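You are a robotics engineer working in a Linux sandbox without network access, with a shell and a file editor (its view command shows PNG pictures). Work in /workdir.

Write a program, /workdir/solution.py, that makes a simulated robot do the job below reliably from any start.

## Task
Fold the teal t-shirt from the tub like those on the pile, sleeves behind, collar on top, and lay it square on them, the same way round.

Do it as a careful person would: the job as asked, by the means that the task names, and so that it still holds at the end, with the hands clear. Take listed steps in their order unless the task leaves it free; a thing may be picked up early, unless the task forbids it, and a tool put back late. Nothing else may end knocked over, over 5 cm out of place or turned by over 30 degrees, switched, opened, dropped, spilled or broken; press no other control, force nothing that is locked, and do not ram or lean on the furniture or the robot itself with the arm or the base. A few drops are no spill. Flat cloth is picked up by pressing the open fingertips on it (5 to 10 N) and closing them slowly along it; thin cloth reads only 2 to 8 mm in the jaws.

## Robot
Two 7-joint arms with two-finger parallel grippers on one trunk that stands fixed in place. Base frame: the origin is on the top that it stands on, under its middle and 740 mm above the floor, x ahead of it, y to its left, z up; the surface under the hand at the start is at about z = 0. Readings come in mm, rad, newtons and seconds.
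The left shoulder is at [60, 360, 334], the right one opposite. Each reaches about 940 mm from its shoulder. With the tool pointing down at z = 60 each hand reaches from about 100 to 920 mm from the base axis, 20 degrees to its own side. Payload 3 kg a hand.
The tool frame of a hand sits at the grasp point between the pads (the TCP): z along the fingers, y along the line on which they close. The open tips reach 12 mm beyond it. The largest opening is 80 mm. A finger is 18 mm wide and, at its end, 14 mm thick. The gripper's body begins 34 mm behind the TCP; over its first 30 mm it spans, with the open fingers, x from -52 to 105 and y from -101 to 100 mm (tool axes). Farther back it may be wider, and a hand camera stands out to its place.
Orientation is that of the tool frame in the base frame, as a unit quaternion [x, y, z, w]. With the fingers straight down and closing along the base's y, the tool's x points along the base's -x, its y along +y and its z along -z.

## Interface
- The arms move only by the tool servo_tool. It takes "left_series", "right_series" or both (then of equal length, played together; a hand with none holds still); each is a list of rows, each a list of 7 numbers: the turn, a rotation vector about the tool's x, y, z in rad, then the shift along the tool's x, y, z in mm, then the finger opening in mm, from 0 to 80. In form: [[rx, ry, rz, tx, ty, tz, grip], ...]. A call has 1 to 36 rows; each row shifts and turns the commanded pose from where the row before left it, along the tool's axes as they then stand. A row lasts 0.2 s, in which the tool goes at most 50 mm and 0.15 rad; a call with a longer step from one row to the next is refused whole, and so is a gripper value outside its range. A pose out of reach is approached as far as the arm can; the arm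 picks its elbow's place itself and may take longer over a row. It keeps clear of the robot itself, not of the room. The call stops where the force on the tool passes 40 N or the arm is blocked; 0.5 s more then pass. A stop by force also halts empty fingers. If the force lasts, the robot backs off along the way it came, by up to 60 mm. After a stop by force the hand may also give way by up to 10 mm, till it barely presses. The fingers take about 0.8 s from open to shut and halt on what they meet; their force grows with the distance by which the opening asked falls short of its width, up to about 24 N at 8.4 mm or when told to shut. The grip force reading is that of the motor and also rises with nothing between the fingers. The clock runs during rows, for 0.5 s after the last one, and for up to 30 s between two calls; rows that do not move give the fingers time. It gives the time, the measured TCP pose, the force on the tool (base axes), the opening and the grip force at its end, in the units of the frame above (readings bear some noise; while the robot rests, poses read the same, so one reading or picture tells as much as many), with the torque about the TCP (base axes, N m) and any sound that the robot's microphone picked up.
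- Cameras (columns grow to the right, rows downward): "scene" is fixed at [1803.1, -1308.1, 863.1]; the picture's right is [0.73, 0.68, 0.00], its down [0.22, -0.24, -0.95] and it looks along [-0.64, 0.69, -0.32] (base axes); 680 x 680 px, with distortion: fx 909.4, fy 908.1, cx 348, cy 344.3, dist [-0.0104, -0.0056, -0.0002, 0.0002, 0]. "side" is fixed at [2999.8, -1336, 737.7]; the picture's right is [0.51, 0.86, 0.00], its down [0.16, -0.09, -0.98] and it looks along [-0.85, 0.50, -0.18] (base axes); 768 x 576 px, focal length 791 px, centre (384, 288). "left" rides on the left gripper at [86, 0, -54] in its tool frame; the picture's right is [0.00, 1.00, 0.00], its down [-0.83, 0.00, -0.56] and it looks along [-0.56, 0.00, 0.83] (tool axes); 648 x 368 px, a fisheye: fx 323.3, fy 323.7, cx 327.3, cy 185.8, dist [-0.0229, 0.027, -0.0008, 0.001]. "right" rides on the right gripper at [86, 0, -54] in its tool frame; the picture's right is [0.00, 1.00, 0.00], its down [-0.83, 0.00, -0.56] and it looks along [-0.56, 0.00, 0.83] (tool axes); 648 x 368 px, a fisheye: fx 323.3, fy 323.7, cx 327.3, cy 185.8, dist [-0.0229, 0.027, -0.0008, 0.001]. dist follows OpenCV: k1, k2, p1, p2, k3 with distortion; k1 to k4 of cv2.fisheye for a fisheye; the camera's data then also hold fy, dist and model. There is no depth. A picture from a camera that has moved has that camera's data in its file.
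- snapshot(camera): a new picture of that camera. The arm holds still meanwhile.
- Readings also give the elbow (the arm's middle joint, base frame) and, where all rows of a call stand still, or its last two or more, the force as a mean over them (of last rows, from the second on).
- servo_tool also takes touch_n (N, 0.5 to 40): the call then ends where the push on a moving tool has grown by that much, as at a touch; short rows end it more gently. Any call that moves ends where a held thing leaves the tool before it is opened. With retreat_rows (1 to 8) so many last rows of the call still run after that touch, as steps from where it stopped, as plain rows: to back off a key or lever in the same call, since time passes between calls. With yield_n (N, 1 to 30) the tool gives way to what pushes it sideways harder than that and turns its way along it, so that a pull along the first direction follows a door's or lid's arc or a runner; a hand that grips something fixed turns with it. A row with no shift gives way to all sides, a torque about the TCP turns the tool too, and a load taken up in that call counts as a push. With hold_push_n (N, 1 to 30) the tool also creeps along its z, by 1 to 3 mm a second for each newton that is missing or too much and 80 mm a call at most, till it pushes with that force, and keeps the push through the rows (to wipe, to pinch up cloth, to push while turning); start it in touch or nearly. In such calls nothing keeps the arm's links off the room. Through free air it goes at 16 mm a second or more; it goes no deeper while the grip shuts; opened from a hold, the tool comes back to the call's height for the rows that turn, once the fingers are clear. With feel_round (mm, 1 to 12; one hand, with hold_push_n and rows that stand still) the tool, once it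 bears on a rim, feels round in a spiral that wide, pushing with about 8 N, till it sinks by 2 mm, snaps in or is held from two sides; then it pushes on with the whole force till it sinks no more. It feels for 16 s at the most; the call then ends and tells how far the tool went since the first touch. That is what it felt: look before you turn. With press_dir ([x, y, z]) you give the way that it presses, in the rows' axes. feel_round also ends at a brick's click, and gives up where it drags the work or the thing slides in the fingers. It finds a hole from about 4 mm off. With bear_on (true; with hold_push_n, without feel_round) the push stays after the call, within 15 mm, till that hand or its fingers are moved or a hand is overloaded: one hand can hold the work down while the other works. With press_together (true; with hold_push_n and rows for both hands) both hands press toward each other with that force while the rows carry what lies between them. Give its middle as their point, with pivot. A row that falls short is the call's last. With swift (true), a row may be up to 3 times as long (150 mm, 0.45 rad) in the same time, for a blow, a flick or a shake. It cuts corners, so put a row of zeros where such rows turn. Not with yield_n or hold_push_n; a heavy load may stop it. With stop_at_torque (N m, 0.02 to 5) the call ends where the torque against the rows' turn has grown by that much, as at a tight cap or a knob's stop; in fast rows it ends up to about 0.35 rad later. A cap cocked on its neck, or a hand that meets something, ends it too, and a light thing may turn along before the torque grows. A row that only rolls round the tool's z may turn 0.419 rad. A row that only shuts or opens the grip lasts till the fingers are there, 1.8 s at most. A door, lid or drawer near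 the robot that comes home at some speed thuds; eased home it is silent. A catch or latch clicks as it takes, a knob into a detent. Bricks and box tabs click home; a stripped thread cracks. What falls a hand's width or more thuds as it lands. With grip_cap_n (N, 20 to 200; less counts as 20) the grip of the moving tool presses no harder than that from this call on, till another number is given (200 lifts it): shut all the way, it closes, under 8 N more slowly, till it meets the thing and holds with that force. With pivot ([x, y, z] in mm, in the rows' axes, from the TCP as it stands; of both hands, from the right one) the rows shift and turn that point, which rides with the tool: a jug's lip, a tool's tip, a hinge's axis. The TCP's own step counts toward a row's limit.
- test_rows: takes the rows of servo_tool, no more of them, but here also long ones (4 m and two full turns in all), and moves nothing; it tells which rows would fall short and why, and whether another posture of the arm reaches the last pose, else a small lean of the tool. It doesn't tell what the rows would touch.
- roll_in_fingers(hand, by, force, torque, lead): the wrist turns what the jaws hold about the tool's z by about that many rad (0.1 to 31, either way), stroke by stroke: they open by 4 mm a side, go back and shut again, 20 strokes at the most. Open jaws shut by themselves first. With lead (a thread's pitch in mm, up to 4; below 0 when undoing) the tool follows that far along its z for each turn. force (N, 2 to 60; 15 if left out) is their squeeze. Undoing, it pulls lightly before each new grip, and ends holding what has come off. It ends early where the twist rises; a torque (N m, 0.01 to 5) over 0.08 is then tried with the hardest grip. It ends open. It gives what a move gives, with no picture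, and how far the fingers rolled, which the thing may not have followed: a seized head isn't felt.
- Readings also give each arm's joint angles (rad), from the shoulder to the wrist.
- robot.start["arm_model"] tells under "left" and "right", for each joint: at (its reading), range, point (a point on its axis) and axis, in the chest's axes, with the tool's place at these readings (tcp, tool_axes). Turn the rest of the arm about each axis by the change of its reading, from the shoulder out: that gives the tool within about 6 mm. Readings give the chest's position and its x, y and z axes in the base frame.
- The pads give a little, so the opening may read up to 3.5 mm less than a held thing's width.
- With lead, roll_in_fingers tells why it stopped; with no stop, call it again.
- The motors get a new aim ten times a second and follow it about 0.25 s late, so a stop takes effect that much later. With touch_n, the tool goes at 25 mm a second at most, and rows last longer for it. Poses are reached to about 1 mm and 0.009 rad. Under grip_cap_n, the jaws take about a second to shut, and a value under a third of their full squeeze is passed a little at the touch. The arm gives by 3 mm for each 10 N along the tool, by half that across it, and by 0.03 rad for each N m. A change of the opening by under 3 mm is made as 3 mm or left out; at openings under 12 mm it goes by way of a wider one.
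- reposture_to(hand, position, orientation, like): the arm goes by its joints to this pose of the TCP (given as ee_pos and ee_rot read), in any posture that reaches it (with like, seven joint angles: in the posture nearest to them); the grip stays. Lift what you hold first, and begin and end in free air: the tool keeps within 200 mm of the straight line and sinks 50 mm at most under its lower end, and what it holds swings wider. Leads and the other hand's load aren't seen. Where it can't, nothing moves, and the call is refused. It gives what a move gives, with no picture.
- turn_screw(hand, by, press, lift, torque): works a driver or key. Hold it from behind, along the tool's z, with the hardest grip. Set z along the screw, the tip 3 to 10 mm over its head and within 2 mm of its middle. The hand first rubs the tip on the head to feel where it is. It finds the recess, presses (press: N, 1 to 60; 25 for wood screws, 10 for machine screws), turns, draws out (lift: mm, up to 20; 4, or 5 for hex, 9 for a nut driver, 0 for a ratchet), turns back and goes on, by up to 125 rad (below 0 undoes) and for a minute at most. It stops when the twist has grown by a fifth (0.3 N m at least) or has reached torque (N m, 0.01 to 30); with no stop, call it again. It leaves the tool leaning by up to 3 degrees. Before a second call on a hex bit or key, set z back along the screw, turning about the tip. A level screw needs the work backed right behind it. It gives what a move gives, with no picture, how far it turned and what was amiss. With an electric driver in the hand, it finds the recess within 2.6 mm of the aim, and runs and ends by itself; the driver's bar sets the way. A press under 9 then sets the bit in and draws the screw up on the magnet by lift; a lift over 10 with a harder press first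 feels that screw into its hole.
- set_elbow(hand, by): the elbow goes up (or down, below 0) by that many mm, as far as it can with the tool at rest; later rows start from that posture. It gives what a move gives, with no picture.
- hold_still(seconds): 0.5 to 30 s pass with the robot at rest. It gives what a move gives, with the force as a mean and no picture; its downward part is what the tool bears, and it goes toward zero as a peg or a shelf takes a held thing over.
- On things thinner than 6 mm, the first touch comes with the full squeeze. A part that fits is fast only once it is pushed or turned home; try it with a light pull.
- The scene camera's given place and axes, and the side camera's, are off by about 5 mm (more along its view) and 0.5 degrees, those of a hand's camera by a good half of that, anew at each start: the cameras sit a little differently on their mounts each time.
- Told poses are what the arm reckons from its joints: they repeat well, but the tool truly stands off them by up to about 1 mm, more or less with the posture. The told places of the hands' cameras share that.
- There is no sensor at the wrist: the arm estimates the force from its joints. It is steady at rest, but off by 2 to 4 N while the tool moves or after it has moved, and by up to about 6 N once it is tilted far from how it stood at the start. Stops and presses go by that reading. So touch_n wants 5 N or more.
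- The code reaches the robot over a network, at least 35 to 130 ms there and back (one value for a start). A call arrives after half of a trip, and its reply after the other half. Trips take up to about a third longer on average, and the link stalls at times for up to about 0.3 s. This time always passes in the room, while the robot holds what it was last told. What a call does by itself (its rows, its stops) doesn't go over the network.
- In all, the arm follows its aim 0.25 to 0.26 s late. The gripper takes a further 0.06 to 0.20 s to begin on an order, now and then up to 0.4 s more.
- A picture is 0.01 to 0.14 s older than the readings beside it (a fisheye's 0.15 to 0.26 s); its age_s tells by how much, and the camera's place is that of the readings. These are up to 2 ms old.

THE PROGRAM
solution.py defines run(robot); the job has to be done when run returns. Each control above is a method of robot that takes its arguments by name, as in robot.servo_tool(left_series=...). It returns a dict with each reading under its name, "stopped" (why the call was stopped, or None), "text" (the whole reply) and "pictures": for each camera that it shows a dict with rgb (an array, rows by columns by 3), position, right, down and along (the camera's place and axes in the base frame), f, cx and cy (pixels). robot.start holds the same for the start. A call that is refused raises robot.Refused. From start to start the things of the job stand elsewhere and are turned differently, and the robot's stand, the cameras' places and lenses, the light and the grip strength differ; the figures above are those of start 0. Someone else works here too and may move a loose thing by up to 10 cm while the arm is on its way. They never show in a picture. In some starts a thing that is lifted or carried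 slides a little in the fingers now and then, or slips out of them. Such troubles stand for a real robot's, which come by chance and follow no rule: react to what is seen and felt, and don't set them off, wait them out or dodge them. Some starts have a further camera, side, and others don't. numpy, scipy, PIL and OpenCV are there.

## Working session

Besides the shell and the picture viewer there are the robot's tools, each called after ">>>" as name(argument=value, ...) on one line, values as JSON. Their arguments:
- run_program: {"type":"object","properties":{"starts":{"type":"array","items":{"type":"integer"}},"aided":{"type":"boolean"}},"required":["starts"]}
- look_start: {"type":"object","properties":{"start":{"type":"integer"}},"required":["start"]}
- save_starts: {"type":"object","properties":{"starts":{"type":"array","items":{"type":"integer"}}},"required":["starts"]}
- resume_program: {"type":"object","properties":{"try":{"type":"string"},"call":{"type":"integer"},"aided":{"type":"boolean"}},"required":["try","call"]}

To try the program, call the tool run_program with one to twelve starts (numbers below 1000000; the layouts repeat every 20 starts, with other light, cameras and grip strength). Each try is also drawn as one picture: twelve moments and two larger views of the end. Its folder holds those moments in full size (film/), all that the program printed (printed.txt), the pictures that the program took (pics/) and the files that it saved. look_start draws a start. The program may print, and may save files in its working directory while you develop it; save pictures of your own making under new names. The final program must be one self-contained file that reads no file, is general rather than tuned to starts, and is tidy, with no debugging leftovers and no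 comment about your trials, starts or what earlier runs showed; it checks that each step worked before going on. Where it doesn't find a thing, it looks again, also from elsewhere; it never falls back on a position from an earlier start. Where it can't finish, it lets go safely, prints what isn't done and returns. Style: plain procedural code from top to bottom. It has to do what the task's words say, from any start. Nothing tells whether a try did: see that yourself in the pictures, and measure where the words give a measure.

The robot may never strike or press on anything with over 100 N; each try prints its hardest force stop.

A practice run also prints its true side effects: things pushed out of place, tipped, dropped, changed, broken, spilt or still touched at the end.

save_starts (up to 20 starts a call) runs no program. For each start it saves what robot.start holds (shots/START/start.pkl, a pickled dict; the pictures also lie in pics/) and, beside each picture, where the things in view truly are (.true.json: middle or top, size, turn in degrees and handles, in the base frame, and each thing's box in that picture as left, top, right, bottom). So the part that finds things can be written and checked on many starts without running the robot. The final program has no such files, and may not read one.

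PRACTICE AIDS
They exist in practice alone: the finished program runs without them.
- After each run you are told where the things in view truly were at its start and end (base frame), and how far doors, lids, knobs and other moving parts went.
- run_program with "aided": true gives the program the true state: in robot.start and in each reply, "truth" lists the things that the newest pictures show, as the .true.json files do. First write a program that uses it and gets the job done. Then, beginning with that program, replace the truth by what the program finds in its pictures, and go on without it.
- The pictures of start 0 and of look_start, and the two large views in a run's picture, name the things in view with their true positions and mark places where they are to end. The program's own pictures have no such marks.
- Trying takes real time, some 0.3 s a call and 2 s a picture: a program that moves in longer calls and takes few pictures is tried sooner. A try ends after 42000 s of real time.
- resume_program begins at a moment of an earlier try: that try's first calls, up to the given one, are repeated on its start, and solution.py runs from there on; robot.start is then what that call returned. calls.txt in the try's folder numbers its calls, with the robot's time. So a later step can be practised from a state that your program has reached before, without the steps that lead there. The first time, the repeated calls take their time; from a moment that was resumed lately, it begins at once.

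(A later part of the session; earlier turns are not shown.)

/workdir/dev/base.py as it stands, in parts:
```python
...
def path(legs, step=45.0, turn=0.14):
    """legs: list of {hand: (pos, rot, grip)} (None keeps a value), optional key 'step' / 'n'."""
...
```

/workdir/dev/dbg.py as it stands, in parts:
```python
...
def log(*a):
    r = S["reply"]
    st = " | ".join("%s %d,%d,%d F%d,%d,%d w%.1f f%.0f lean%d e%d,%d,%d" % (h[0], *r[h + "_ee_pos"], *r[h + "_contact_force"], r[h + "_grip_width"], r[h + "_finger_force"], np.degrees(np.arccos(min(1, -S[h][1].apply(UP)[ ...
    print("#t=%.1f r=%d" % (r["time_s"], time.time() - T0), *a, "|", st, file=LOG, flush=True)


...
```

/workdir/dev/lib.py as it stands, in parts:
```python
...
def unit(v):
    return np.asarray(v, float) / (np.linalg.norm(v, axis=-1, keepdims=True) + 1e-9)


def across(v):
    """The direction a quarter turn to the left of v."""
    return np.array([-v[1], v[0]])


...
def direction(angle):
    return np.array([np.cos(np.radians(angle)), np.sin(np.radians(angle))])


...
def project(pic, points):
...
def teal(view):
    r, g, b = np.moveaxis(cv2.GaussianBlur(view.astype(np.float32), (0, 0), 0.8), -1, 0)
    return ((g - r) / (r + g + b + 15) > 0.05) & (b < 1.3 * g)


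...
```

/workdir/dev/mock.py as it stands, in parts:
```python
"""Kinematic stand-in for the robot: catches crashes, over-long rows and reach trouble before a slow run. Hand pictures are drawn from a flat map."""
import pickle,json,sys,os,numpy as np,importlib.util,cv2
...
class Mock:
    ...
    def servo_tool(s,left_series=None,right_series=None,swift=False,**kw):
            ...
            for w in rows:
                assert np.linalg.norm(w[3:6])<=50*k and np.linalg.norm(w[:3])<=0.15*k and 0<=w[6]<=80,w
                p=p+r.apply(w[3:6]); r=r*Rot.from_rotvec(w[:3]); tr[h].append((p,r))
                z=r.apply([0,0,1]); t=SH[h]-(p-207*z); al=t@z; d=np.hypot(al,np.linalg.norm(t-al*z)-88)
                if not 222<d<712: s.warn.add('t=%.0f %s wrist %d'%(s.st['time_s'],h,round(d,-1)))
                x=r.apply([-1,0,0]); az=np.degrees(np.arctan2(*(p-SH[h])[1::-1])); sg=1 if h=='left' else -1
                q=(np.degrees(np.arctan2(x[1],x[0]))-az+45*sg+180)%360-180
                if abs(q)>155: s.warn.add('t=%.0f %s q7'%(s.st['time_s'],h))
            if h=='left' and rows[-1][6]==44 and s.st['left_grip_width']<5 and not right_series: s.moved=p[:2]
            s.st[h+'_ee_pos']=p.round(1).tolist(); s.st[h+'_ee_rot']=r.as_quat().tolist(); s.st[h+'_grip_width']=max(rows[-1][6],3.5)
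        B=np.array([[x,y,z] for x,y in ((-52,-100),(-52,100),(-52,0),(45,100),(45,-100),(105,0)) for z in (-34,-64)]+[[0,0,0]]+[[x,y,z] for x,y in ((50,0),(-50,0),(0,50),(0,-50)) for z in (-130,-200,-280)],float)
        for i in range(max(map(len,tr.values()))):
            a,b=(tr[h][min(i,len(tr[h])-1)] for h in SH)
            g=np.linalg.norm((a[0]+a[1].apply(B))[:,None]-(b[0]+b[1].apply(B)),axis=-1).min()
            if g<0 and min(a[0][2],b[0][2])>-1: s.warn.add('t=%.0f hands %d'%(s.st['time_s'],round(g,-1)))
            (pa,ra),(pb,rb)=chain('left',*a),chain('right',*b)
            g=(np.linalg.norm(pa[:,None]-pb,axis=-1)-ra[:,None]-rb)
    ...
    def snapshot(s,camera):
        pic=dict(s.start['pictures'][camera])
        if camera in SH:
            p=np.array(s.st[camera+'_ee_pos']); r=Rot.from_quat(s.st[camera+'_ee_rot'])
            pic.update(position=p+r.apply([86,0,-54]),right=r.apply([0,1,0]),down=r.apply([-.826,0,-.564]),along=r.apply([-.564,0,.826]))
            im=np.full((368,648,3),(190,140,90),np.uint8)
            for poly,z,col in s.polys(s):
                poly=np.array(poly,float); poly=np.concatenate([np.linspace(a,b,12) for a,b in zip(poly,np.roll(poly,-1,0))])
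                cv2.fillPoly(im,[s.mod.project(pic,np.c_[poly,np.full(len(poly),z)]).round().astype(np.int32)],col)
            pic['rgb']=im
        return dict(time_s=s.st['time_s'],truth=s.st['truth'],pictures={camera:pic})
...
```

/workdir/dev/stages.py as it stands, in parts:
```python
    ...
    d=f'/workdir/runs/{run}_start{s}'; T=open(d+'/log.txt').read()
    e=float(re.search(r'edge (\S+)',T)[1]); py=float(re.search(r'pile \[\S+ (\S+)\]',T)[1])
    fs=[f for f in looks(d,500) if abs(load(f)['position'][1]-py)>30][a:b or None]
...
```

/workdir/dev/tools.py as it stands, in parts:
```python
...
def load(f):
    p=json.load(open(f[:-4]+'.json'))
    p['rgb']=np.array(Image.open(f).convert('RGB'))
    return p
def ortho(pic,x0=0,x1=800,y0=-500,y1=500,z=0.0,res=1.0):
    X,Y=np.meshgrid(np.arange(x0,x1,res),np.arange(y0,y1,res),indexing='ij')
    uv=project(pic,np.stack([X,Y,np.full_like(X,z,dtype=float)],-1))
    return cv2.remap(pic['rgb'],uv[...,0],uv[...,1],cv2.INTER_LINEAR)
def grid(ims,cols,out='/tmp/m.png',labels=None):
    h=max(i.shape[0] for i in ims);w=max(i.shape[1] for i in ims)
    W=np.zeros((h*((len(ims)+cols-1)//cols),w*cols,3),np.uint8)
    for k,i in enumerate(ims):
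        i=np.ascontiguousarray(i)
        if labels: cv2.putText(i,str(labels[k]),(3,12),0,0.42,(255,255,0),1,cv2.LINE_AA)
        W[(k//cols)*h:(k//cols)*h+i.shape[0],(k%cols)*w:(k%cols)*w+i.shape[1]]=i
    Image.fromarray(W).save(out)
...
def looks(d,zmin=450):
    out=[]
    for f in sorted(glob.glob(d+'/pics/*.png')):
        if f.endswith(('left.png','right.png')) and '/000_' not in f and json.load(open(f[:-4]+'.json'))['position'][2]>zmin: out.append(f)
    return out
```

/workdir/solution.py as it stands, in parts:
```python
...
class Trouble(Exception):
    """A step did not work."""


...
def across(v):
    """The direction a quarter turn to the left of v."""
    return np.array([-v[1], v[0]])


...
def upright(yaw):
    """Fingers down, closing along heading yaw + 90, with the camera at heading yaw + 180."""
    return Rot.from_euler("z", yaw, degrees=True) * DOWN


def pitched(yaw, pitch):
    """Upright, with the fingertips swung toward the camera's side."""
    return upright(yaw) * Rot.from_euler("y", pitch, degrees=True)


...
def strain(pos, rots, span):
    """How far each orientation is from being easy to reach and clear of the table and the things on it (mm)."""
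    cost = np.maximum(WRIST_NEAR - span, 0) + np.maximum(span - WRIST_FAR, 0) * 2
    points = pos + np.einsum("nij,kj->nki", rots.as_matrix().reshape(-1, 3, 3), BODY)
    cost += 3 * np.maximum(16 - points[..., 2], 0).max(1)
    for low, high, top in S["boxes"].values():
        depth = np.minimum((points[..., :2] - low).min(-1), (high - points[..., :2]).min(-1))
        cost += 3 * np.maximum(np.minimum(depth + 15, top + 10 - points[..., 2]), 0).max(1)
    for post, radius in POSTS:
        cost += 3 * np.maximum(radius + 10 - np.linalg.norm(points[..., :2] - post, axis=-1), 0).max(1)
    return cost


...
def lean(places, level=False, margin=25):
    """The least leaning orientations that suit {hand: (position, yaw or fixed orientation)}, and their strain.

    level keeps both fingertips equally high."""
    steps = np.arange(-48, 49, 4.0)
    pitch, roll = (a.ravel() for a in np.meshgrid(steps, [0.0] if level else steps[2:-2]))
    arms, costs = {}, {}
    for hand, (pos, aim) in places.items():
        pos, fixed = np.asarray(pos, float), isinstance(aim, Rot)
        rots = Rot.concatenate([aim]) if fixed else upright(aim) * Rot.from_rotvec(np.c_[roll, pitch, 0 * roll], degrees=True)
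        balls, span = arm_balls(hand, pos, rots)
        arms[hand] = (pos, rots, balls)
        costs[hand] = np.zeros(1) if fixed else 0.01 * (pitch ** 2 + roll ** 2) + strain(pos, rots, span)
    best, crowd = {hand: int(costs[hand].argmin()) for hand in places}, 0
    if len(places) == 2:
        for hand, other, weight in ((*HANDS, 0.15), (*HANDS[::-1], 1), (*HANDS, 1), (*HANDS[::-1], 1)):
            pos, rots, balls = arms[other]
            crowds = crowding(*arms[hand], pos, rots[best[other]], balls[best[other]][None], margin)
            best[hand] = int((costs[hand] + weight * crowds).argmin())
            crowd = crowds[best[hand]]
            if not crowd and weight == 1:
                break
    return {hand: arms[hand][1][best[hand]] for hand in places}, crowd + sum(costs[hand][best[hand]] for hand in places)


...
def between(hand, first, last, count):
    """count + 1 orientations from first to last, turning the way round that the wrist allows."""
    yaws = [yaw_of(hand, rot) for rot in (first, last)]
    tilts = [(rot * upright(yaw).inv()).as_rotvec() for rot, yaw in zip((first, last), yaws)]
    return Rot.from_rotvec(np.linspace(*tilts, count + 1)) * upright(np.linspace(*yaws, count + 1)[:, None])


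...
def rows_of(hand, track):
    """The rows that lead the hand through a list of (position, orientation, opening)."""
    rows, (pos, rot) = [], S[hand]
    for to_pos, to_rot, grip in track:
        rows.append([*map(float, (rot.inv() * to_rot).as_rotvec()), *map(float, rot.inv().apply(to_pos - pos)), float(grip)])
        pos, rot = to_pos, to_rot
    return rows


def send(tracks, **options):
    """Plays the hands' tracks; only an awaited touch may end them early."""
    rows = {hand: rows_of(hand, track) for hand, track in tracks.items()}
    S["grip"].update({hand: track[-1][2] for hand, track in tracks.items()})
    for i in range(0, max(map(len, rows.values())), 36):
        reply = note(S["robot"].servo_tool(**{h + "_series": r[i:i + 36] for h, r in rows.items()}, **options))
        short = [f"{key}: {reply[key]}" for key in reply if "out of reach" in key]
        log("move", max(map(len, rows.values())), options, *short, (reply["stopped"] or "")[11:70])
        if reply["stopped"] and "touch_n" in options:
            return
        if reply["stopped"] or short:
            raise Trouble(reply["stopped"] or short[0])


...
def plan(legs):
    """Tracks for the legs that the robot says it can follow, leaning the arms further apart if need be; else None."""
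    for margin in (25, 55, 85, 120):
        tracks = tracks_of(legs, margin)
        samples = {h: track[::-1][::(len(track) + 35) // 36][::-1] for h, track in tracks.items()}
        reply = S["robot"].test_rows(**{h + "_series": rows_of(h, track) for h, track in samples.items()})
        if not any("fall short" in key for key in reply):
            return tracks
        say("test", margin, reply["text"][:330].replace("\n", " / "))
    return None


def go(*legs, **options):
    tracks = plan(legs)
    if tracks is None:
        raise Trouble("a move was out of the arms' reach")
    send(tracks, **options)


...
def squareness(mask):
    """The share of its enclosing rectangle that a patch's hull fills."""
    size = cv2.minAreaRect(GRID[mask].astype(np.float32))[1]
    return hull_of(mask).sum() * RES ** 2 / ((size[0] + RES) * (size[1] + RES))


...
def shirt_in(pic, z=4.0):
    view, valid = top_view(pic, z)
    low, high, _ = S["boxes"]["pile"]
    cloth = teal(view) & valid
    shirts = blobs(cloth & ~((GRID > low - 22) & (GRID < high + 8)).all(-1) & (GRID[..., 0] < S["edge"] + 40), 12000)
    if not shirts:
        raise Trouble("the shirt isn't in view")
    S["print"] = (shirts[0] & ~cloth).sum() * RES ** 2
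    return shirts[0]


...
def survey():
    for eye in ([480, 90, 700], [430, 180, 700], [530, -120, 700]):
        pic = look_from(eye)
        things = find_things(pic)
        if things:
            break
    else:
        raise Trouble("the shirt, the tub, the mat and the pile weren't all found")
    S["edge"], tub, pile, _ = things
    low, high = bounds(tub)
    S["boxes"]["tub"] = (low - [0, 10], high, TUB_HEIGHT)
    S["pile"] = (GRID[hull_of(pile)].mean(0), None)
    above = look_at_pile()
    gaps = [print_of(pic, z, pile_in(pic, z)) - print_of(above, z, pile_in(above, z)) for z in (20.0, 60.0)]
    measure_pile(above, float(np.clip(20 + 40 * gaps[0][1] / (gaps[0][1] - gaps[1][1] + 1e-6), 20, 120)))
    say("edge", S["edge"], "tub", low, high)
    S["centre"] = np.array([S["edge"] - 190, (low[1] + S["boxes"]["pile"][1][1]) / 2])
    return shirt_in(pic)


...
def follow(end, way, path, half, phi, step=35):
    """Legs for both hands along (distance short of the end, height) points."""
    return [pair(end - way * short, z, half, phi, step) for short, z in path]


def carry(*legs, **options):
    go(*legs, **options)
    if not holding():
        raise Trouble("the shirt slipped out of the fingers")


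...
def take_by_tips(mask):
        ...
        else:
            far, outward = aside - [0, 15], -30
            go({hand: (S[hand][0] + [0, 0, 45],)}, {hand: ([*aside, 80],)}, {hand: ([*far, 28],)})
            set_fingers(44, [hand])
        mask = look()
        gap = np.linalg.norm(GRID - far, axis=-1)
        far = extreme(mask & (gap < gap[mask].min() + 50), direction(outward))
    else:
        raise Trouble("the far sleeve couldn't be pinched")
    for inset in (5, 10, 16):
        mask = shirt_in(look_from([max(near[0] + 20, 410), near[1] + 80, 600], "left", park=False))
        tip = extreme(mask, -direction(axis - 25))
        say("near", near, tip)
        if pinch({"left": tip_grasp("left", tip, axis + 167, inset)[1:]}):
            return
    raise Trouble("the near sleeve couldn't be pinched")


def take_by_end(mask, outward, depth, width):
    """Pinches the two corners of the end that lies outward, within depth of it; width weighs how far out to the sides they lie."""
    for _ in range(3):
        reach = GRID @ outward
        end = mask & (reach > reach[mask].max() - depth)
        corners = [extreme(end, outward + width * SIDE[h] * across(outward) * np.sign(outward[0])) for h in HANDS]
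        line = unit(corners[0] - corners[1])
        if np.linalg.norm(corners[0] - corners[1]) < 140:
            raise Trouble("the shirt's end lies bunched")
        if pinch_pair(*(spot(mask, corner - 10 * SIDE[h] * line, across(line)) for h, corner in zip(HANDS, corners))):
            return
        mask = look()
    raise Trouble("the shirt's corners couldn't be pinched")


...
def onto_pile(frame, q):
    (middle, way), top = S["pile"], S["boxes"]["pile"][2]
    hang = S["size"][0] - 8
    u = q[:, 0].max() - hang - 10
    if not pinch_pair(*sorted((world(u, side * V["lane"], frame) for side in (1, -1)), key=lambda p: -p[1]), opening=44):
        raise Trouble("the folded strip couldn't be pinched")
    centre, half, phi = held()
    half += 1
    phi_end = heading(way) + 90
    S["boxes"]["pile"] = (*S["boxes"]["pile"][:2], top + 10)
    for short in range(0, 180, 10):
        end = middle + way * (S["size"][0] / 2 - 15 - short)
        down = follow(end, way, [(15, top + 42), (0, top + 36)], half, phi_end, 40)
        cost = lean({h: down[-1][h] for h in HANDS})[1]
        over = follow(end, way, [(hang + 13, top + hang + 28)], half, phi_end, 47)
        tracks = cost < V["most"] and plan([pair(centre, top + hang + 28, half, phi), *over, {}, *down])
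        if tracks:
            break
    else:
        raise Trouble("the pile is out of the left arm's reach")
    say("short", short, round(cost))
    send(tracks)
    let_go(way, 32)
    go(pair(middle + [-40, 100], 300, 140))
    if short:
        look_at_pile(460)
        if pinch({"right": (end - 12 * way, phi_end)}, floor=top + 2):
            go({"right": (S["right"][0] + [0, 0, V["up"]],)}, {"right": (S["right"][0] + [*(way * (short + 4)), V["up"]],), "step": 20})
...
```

View /tmp/m.png

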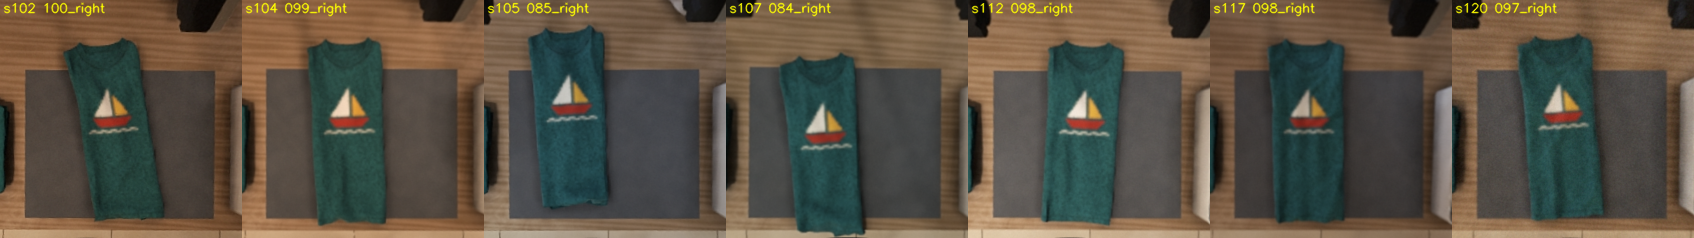

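```bash
cd /workdir; ls runs/016_start106/film runs/016_start106/pics | tr '\n' ' ' | cut -c1-900; echo; grep -v truth runs/016_start106/log.txt | grep -A14 widths | cut -c1-200; for s in 102 104 105 107 112 117 120; do grep -v truth runs/016_start$s/log.txt | grep -A8 widths | grep -E "hold_push|move 2[0-9] " | tail -2| cut -c1-200; done; python3 - <<'EOF'
import sys; sys.path.insert(0,'/workdir/dev')
from tools import *
d='/workdir/runs/016_start106'; fs=looks(d,300)
a=ortho(load(fs[-3]),200,750,-350,100,z=8,res=1.0) if 0 else None
ims=[ortho(load(f),230,750,-600,150,z=z,res=1.2) for f,z in ((fs[-2],8),(fs[-1],45))]
ims+=[np.array(Image.open(f).convert('RGB')) for f in sorted(glob.glob(d+'/film/*.png'))[-2:]]
grid(ims,2)
EOF
```

```text
runs/016_start106/film: 00_0s.png 01_11s.png 02_23s.png 03_35s.png 04_48s.png 05_61s.png 06_73s.png 07_94s.png 08_110s.png 09_124s.png 10_142s.png 11_157s.png  runs/016_start106/pics: 000_left.json 000_left.png 000_right.json 000_right.png 000_scene.json 000_scene.png 004_right.json 004_right.png 007_right.json 007_right.png 018_left.json 018_left.png 038_right.json 038_right.png 054_right.json 054_right.png 068_right.json 068_right.png 082_right.json 082_right.png 085_right.json 085_right.png 101_right.json 101_right.png 

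    widths [168.0, 171.0, 170.0, 168.0, 167.0, 165.0, 167.0, 169.0, 163.0] off 1 -9 len 432
    pinch left [491.0, -24.5] -86 right [498.2, -130.2] 94
#t=132.6 r=5496 move 20 {}  | l 488,-25,18 F-1,0,2 w44.0 f0 lean7 e295,251,533 | r 499,-132,18 F-1,0,1 w43.6 f1 lean3 e254,-252,573
#t=135.6 r=5787 move 5 {'hold_push_n': 7, 'grip_cap_n': 20}  | l 489,-26,17 F-1,0,7 w5.7 f21 lean8 e295,251,533 | r 500,-131,17 F0,0,7 w3.7 f26 lean4 e257,-252,571
    short 80 22
#t=141.9 r=6304 move 26 {}  | l 539,-365,65 F-5,0,7 w5.3 f20 lean40 e295,133,333 | r 542,-473,62 F-2,0,2 w3.7 f26 lean0 e264,-303,582
#t=144.1 r=6551 move 1 {}  | l 540,-364,68 F1,-1,0 w31.9 f0 lean40 e296,134,335 | r 542,-473,62 F0,0,1 w31.5 f0 lean0 e265,-304,581
#t=146.2 r=6628 move 3 {}  | l 550,-364,169 F0,0,0 w32.1 f0 lean33 e281,131,404 | r 552,-473,172 F-2,1,1 w31.7 f0 lean3 e190,-340,633
#t=147.8 r=6635 move 5 {}  | l 488,-179,299 F0,-1,0 w32.1 f0 lean0 e237,224,572 | r 488,-462,299 F0,0,0 w31.7 f0 lean0 e34,-451,647
#t=152.6 r=6661 move 17 {}  | l 380,480,423 F0,0,0 w80.1 f0 lean0 e-83,351,627 | r 492,-419,375 F0,0,1 w79.6 f0 lean24 e-46,-542,583
#t=152.6 r=6665 snap | l 380,480,423 F0,0,0 w80.1 f0 lean0 e-83,351,627 | r 492,-419,375 F0,0,1 w79.6 f0 lean24 e-46,-542,583
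    pinch right [530.8, -419.8] 91
#t=156.8 r=6734 move 16 {} row 16 (right hand): the force on the tool passed its limit | l 380,480,423 F0,0,0 w80.1 f0 lean0 e-83,351,627 | r 531,-419,59 F-2,0,6 w39.8 f1 lean0 e250,-267,582
Traceback (most recent call last):
  File "solution.py", line 352, in run
#t=163.9 r=6567 move 5 {'hold_push_n': 7, 'grip_cap_n': 20}  | l 442,229,19 F0,2,8 w6.5 f21 lean4 e266,522,527 | r 462,111,17 F0,-1,6 w6.2 f17 lean0 e262,-178,515
#t=170.0 r=6900 move 24 {}  | l 576,-115,65 F-4,1,8 w6.8 f22 lean20 e386,372,325 | r 576,-237,65 F-1,0,5 w6.5 f18 lean3 e261,-311,587
#t=163.1 r=6970 move 5 {'hold_push_n': 7, 'grip_cap_n': 20}  | l 452,197,17 F-3,0,6 w8.0 f10 lean7 e267,344,586 | r 456,94,17 F1,0,6 w7.8 f10 lean3 e266,-194,524
#t=170.3 r=7260 move 24 {}  | l 578,-122,72 F-2,-1,0 w7.9 f10 lean14 e354,275,446 | r 579,-229,70 F-2,0,0 w7.8 f10 lean4 e259,-311,588
#t=142.7 r=6025 move 5 {'hold_push_n': 7, 'grip_cap_n': 20}  | l 373,117,16 F0,0,6 w5.5 f18 lean4 e189,211,595 | r 379,-4,16 F0,1,7 w6.5 f28 lean0 e322,-332,527
#t=148.2 r=6482 move 23 {}  | l 529,-157,63 F0,-1,2 w5.5 f18 lean11 e235,130,486 | r 533,-280,66 F-4,1,3 w6.5 f28 lean0 e244,-594,467
#t=136.5 r=5727 move 5 {'hold_push_n': 7, 'grip_cap_n': 20}  | l 543,22,18 F-1,-1,8 w5.2 f20 lean11 e313,285,526 | r 551,-70,16 F1,0,6 w6.0 f29 lean3 e282,-241,542
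#t=142.2 r=6167 move 24 {}  | l 628,-278,80 F-1,0,1 w5.0 f20 lean30 e325,171,361 | r 630,-375,80 F0,0,1 w6.0 f29 lean3 e279,-338,576
#t=158.3 r=6515 move 5 {'hold_push_n': 7, 'grip_cap_n': 20}  | l 514,171,17 F-1,0,6 w6.4 f18 lean7 e284,328,568 | r 509,67,16 F0,0,6 w7.4 f17 lean3 e279,-201,518
#t=164.9 r=6892 move 24 {}  | l 629,-168,64 F-4,1,5 w6.6 f19 lean18 e356,230,381 | r 630,-274,64 F-5,-1,7 w6.8 f23 lean3 e286,-324,566
#t=149.6 r=6130 move 5 {'hold_push_n': 7, 'grip_cap_n': 20}  | l 453,181,18 F0,0,6 w6.5 f21 lean7 e268,337,584 | r 454,75,17 F0,0,7 w6.1 f20 lean3 e251,-187,535
#t=156.4 r=6658 move 23 {}  | l 580,-121,67 F0,0,1 w6.5 f20 lean14 e355,276,442 | r 582,-230,65 F-3,0,5 w6.1 f20 lean4 e261,-300,582
#t=148.5 r=6274 move 5 {'hold_push_n': 7, 'grip_cap_n': 20}  | l 492,55,17 F1,0,7 w7.0 f19 lean8 e277,263,558 | r 502,-44,18 F0,-1,8 w5.2 f21 lean4 e279,-255,553
#t=155.0 r=6728 move 24 {}  | l 629,-269,67 F0,1,5 w7.0 f20 lean26 e326,171,356 | r 634,-371,70 F-1,-3,1 w5.2 f21 lean3 e285,-363,570
```

View /tmp/m.png

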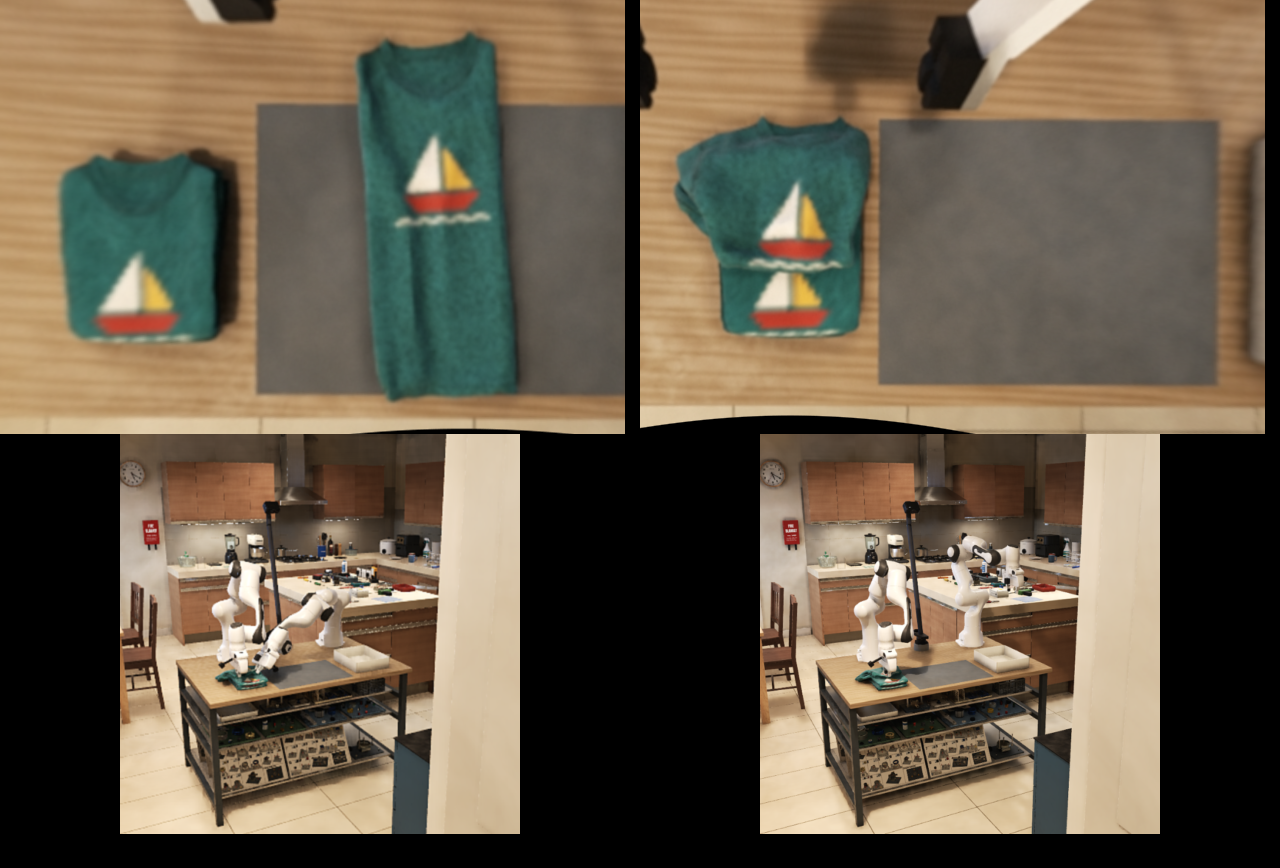

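```bash
cd /workdir; cat > /tmp/t2.py <<'EOF'
import sys,re; sys.path.insert(0,'/workdir/dev')
from tools import *
acc=[];acc2=[];ims=[]
def sample(pic,o,a,u0,u1):
    U,V=np.meshgrid(np.arange(u0,u1,2.),np.arange(-280,280,2.),indexing='ij'); P=o+U[...,None]*a-V[...,None]*across(a)
    uv=project(pic,np.dstack([P,np.full(U.shape,4.)])); im=cv2.remap(pic['rgb'],uv[...,0],uv[...,1],cv2.INTER_LINEAR)
    m=ndimage.binary_fill_holes(teal(im)); L,_=ndimage.label(ndimage.binary_opening(m,iterations=2)); return im,L==L[int((150-u0)/2),140]
for d in sorted(glob.glob('/workdir/runs/016_*')):
    T=open(d+'/log.txt').read(); py=float(re.search(r'pile \[\S+ (\S+)\]',T)[1])
    fs=[f for f in looks(d,650) if 'right' in f]
    P=re.findall(r'place \d+ \[(\S+), (\S+)\] (\S+)',T); F=re.findall(r'fit (\S+) neck \[(\S+), (\S+)\] hem \[(\S+), (\S+)\]',T)
    L=[f for f in looks(d,500) if 'left' in f][-1]; fs=[f for f in fs if f>L]
    if not fs: continue
    e=np.array(P[0][:2],float); way=direction(180+float(P[0][2])); im,m=sample(load(fs[0]),e,-way,-100,380); acc2.append(m)
    q=np.argwhere(m)*2.+[-100,-280]; print(d[-3:],'lay corners',[q[(q@[1,s*0.7]).argmax()] for s in (-1,1)],end=' ')
    if F and float(F[0][0])>0.7:
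        n,h=np.array(F[0][1:3],float),np.array(F[0][3:],float); im,m=sample(load(fs[1]),h,unit(n-h),-20,460); acc.append(m); e=np.array(P[1][:2],float); print('hem-end',h-e,'neck-end',n-e,'area',m.sum()*4,end='')
    print()
for A in (acc,acc2): ims.append(np.repeat((np.mean(A,0)*255).astype(np.uint8)[...,None],3,-1))
m=np.mean(acc,0); m=(m+m[:,::-1])/2>0.5
print([(u,int(m[(u+20)//2].sum())) for u in range(10,430,15)])
grid([cv2.resize(i,None,fx=1.5,fy=1.5) for i in ims],2)
EOF
python3 /tmp/t2.py
```

```text
102 lay corners [array([ 250., -192.]), array([272.,  98.])] hem-end [27.9 53.1] neck-end [-383.1  -14.6] area 130408
103 lay corners [array([ 250., -202.]), array([262.,  90.])] 
104 lay corners [array([ 266., -188.]), array([302.,  98.])] hem-end [34.   2.9] neck-end [-386.   -4.] area 135656
105 lay corners [array([ 264., -196.]), array([282.,  84.])] hem-end [33.  -1.2] neck-end [-378.3  -27.3] area 134960
106 lay corners [array([ 254., -192.]), array([286.,  84.])] hem-end [28.   4.5] neck-end [-386.  -14.] area 129832
107 lay corners [array([ 284., -200.]), array([290., 108.])] hem-end [ 49.3 -19.6] neck-end [-356.4  -59.3] area 143500
112 lay corners [array([ 248., -198.]), array([266.,  92.])] hem-end [ 32.1 -24.8] neck-end [-379.3    3.9] area 129336
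116 lay corners [array([ 272., -196.]), array([316.,  96.])] 
117 lay corners [array([ 248., -188.]), array([280., 100.])] hem-end [ 33.3 -17.8] neck-end [-386.  -18.] area 129952
120 lay corners [array([ 246., -162.]), array([248., 122.])] hem-end [35.4 11.2] neck-end [-383.8  -15.3] area 136140
[(10, 150), (25, 160), (40, 160), (55, 160), (70, 160), (85, 160), (100, 160), (115, 160), (130, 162), (145, 162), (160, 162), (175, 162), (190, 162), (205, 164), (220, 166), (235, 166), (250, 182), (265, 186), (280, 190), (295, 192), (310, 192), (325, 192), (340, 190), (355, 178), (370, 146), (385, 110), (400, 70), (415, 0)]
```

View /tmp/m.png

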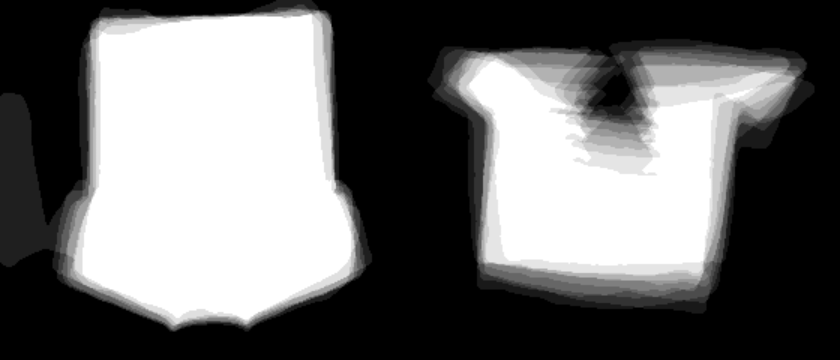

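```bash
mkdir -p /workdir/dev && cd /workdir && cat > dev/final.py <<'EOF'
"""Folds the loose t-shirt like those on the pile and lays it on them.

The shirt is lifted by its cuffs and laid out, flung flat by its hem, and folded under along both sides.
The strip is then lifted by its middle, so that it hangs doubled, and laid on the pile.
Lengths are in mm and angles in degrees. A frame is an origin and the direction from hem to neck.
"""
import cv2
import numpy as np
from scipy import ndimage
from scipy.spatial.transform import Rotation as Rot

HANDS = ("left", "right")
SIDE = {"left": 1, "right": -1}
OTHER = {"left": "right", "right": "left"}
UP = np.array([0.0, 0, 1])
DOWN = Rot.from_quat([0, 1, 0, 0])

# The robot's shape: shoulders, upright posts (place, radius), links, and balls that enclose an arm.
SHOULDER = {"left": np.array([60.0, 360, 334]), "right": np.array([60.0, -360, 334])}
POSTS = [(SHOULDER["left"][:2], 90), (SHOULDER["right"][:2], 90), (np.zeros(2), 65)]
UPPER_ARM, FOREARM, WRIST_NEAR, WRIST_FAR = 326.6, 392.8, 255, 700
BALL_RADII = np.array([80, 80, 80, 68, 32, 32, 57, 88, 52, 52, 43, 43, 34.0])

# The gripper's shape, in tool axes.
TIP = 12
CAMERA_AT = np.array([86.0, 0, -54])
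HAND_BALLS = np.array([[0, 60, -70], [0, -60, -70], [80, 0, -55.0]])
BODY = np.array([[x, y, -34.0] for x in (-52, 0, 45) for y in (-100, -50, 0, 50, 100)]
                + [[x, y, z] for x, z in ((75, -34.0), (105, -34.0), (105, -64.0)) for y in (-30, 0, 30)])
BACK = np.array([[-52.0, y, z] for y in (-100, -50, 0, 50, 100) for z in (-34, -80, -125)])

# Pictures are turned into maps of the table on this grid.
CELL = 2.0
GRID = np.stack(np.meshgrid(np.arange(80, 860, CELL), np.arange(-760, 860, CELL), indexing="ij"), -1)

# The flat shirt's outline as (distance from the hem, distance from the midline).
TOP_EDGE = [(406, 0), (408, 25), (419, 46), (401, 70), (372, 145), (345, 190)]
HALF_OUTLINE = TOP_EDGE + [(255, 185), (240, 165), (0, 160)]
OUTLINE = np.array(HALF_OUTLINE + [(u, -v) for u, v in HALF_OUTLINE[:0:-1]], float)
SLEEVE_REACH = 238
HEAP_AREA, PRINT_AREA = 55000, 2500
TUB_HEIGHT = 72

# The hands' path for the fling, one point a row: (distance short of its end, height).
FLING = [(209, 454), (241, 439), (96, 435), (30, 404), (111, 464), (247, 414),
         (300, 410), (244, 402), (169, 278), (108, 144), (54, 95), (0, 45)]

# Distances from the midline at which the cloth is pinched. The second side fold ends up wider than the first.
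HEM_LANE, SHOULDER_LANE, STRIP_LANE = 72, {1: 76, -1: 68}, 55
OPENING, FOUR_LAYERS = 40, 4.6
HANG_TILT, MOST_STRAIN, PULL_LIFT, SLACK = 0, 30, 10, -1

MOST_ROUNDS, LAST_RESTART, LAST_ROUND = 10, 420, 680

state = {}


class Trouble(Exception):
    """A step did not work."""


# ---------------------------------------------------------------- geometry

def unit(v):
    return np.asarray(v, float) / (np.linalg.norm(v, axis=-1, keepdims=True) + 1e-9)


def across(v):
    """The direction a quarter turn to the left of v."""
    return np.array([-v[1], v[0]])


def heading(v):
    return np.degrees(np.arctan2(v[1], v[0]))


def direction(angle):
    return np.array([np.cos(np.radians(angle)), np.sin(np.radians(angle))])


def local(points, frame):
    """Table points as (distance along the frame, distance to its right)."""
    origin, axis = frame
    return np.stack([(points - origin) @ axis, (origin - points) @ across(axis)], -1)


def world(u, v, frame):
    origin, axis = frame
    return origin + u * axis - v * across(axis)


def upright(yaw):
    """Fingers down, closing along heading yaw + 90, with the camera at heading yaw + 180."""
    return Rot.from_euler("z", yaw, degrees=True) * DOWN


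def pitched(yaw, pitch):
    """Upright, with the fingertips swung toward the camera's side."""
    return upright(yaw) * Rot.from_euler("y", pitch, degrees=True)


def yaw_of(hand, rot):
    """The yaw of an orientation without its lean, within half a turn of the hand's usual one."""
    quat = (rot * DOWN.inv()).as_quat()
    usual = -70 * SIDE[hand]
    return (np.degrees(2 * np.arctan2(quat[2], quat[3])) - usual + 180) % 360 - 180 + usual


def between(hand, first, last, count):
    """count + 1 orientations from first to last, turning the way round that the wrist allows."""
    yaws = [yaw_of(hand, rot) for rot in (first, last)]
    tilts = [(rot * upright(yaw).inv()).as_rotvec() for rot, yaw in zip((first, last), yaws)]
    return Rot.from_rotvec(np.linspace(*tilts, count + 1)) * upright(np.linspace(*yaws, count + 1)[:, None])


# ---------------------------------------------------------------- postures

def arm_balls(hand, pos, rots):
    """For each orientation, the centres of the balls round the arm and the distance from shoulder to wrist."""
    axes = rots.as_matrix().reshape(-1, 3, 3)
    axis = axes[:, :, 2]
    shoulder, top = SHOULDER[hand], pos - 207 * axis
    inward = unit(shoulder - top - ((shoulder - top) * axis).sum(1, keepdims=True) * axis)
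    wrist = top + 88 * inward
    span = np.linalg.norm(wrist - shoulder, axis=1, keepdims=True)
    ahead = (wrist - shoulder) / span
    foot = np.minimum((span ** 2 + UPPER_ARM ** 2 - FOREARM ** 2) / (2 * span), UPPER_ARM)
    height = np.sqrt(np.maximum(UPPER_ARM ** 2 - foot ** 2, 0))
    elbow = shoulder + foot * ahead + height * unit(UP - ahead[:, 2:] * ahead)
    balls = [shoulder + (elbow - shoulder) * t for t in (0, 0.5, 1)]
    balls += [elbow + (wrist - elbow) * t + bulge * np.cross(axis, inward)
              for t, bulge in ((0.3, 0), (0.6, 70), (0.8, 70), (1, 70), (1, 0))]
    balls += [top + d * axis for d in (-30, 50)] + [pos + axes @ centre for centre in HAND_BALLS]
    return np.stack(balls, 1), span[:, 0]


def strain(pos, rots, span):
    """How far each orientation is from being easy to reach and clear of the table and the things on it."""
    cost = np.maximum(WRIST_NEAR - span, 0) + 2 * np.maximum(span - WRIST_FAR, 0)
    points = pos + np.einsum("nij,kj->nki", rots.as_matrix().reshape(-1, 3, 3), BODY)
    cost += 3 * np.maximum(16 - points[..., 2], 0).max(1)
    for low, high, top in state["boxes"].values():
        depth = np.minimum((points[..., :2] - low).min(-1), (high - points[..., :2]).min(-1))
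        cost += 3 * np.maximum(np.minimum(depth + 15, top + 10 - points[..., 2]), 0).max(1)
    for post, radius in POSTS:
        cost += 3 * np.maximum(radius + 10 - np.linalg.norm(points[..., :2] - post, axis=-1), 0).max(1)
    return cost


def crowding(pos, rots, balls, other_pos, other_rot, other_balls, margin):
    """How far each of one arm's orientations is from being clear of the other arm."""
    gaps = np.linalg.norm(balls[:, :, None] - other_balls, axis=-1) - BALL_RADII[:, None] - BALL_RADII
    depth = margin - gaps.min((1, 2))
    mine, other = rots.as_matrix().reshape(-1, 3, 3), other_rot.as_matrix().reshape(-1, 3, 3)
    for shift, a, b in ((pos - other_pos, mine, other), (other_pos - pos, other, mine)):
        points = (shift + BACK @ a.transpose(0, 2, 1)) @ b
        inside = np.minimum(points - [-53, -102, -130], [105, 102, -32] - points).min(-1)
        depth = np.maximum(depth, 2 * inside.max(1))
    return np.maximum(depth, 0)


def lean(places, level=False, margin=25):
    """The least leaning orientations that suit {hand: (position, yaw or fixed orientation)}, and their strain.

    level keeps both fingertips equally high; margin is the room to leave between the arms."""
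    steps = np.arange(-48, 49, 4.0)
    pitch, roll = (a.ravel() for a in np.meshgrid(steps, [0.0] if level else steps[2:-2]))
    tilts = Rot.from_rotvec(np.c_[roll, pitch, 0 * roll], degrees=True)
    arms, costs = {}, {}
    for hand in HANDS:
        pos, aim = np.asarray(places[hand][0], float), places[hand][1]
        fixed = isinstance(aim, Rot)
        rots = Rot.concatenate([aim]) if fixed else upright(aim) * tilts
        balls, span = arm_balls(hand, pos, rots)
        arms[hand] = (pos, rots, balls)
        costs[hand] = np.zeros(1) if fixed else 0.01 * (pitch ** 2 + roll ** 2) + strain(pos, rots, span)
    best = {hand: int(costs[hand].argmin()) for hand in HANDS}
    for hand, weight in (("left", 0.15), ("right", 1), ("left", 1), ("right", 1)):
        (pos, rots, balls), chosen = arms[OTHER[hand]], best[OTHER[hand]]
        crowds = crowding(*arms[hand], pos, rots[chosen], balls[chosen], margin)
        best[hand] = int((costs[hand] + weight * crowds).argmin())
        crowd = crowds[best[hand]]
        if not crowd and weight == 1:
            break
    return {h: arms[h][1][best[h]] for h in HANDS}, crowd + sum(costs[h][best[h]] for h in HANDS)


# ---------------------------------------------------------------- moving

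def note(reply):
    """Keeps the robot's readings and each hand's pose."""
    state["reply"] = reply
    for hand in HANDS:
        state[hand] = (np.array(reply[hand + "_ee_pos"], float), Rot.from_quat(reply[hand + "_ee_rot"]))
    return reply


def at(hand):
    return state[hand][0]


def width(hand):
    return state["reply"][hand + "_grip_width"]


def holding(hand):
    return state["grip"][hand] == 0 and 1 < width(hand) < 22


def rows_of(hand, track):
    """The rows that lead the hand through a list of (position, orientation, opening)."""
    rows, (pos, rot) = [], state[hand]
    for to_pos, to_rot, grip in track:
        turn, shift = (rot.inv() * to_rot).as_rotvec(), rot.inv().apply(to_pos - pos)
        rows.append([*turn.tolist(), *shift.tolist(), float(grip)])
        pos, rot = to_pos, to_rot
    return rows


def send(tracks, **options):
    """Plays the hands' tracks; only an awaited touch may end them early."""
    rows = {hand: rows_of(hand, track) for hand, track in tracks.items()}
    state["grip"].update({hand: track[-1][2] for hand, track in tracks.items()})
    for i in range(0, max(map(len, rows.values())), 36):
        reply = note(state["robot"].servo_tool(**{h + "_series": rows[h][i:i + 36] for h in rows}, **options))
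        if reply["stopped"] and "touch_n" in options:
            return
        if reply["stopped"]:
            raise Trouble("a move " + reply["stopped"])
        if any("out of reach" in key for key in reply):
            raise Trouble("a move fell short")


def tracks_of(legs, margin):
    """Each leg maps hands to (position, yaw or orientation, opening); None or nothing keeps a value.

    A leg may also give the longest "step" of a row, its least number of "rows" and "level" fingertips."""
    now = {h: (*state[h], state["grip"][h]) for h in HANDS}
    tracks = {h: [] for h in HANDS if any(h in leg for leg in legs)}
    for leg in legs:
        goal, count, step = {}, leg.get("rows", 1), leg.get("step", 47)
        for h in HANDS:
            pos, aim, grip = (*leg.get(h, ()), None, None, None)[:3]
            if aim is None:
                aim = now[h][1] if pos is None else yaw_of(h, now[h][1])
            goal[h] = [now[h][0] if pos is None else np.array(pos, float), aim, now[h][2] if grip is None else grip]
        for h, rot in lean(goal, leg.get("level", False), margin)[0].items():
            goal[h][1] = rot
        for h in tracks:
            rots = between(h, now[h][1], goal[h][1], 12)
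            turn = 12 * (rots[:-1].inv() * rots[1:]).magnitude().max()
            count = max(count, np.linalg.norm(goal[h][0] - now[h][0]) / step, turn / (0.42 if step > 50 else 0.14))
        count = int(np.ceil(count))
        for h in tracks:
            rots, line = between(h, now[h][1], goal[h][1], count), np.linspace(now[h][0], goal[h][0], count + 1)
            tracks[h] += [(line[k], rots[k], goal[h][2]) for k in range(1, count + 1)]
        now = goal
    return tracks


def plan(legs):
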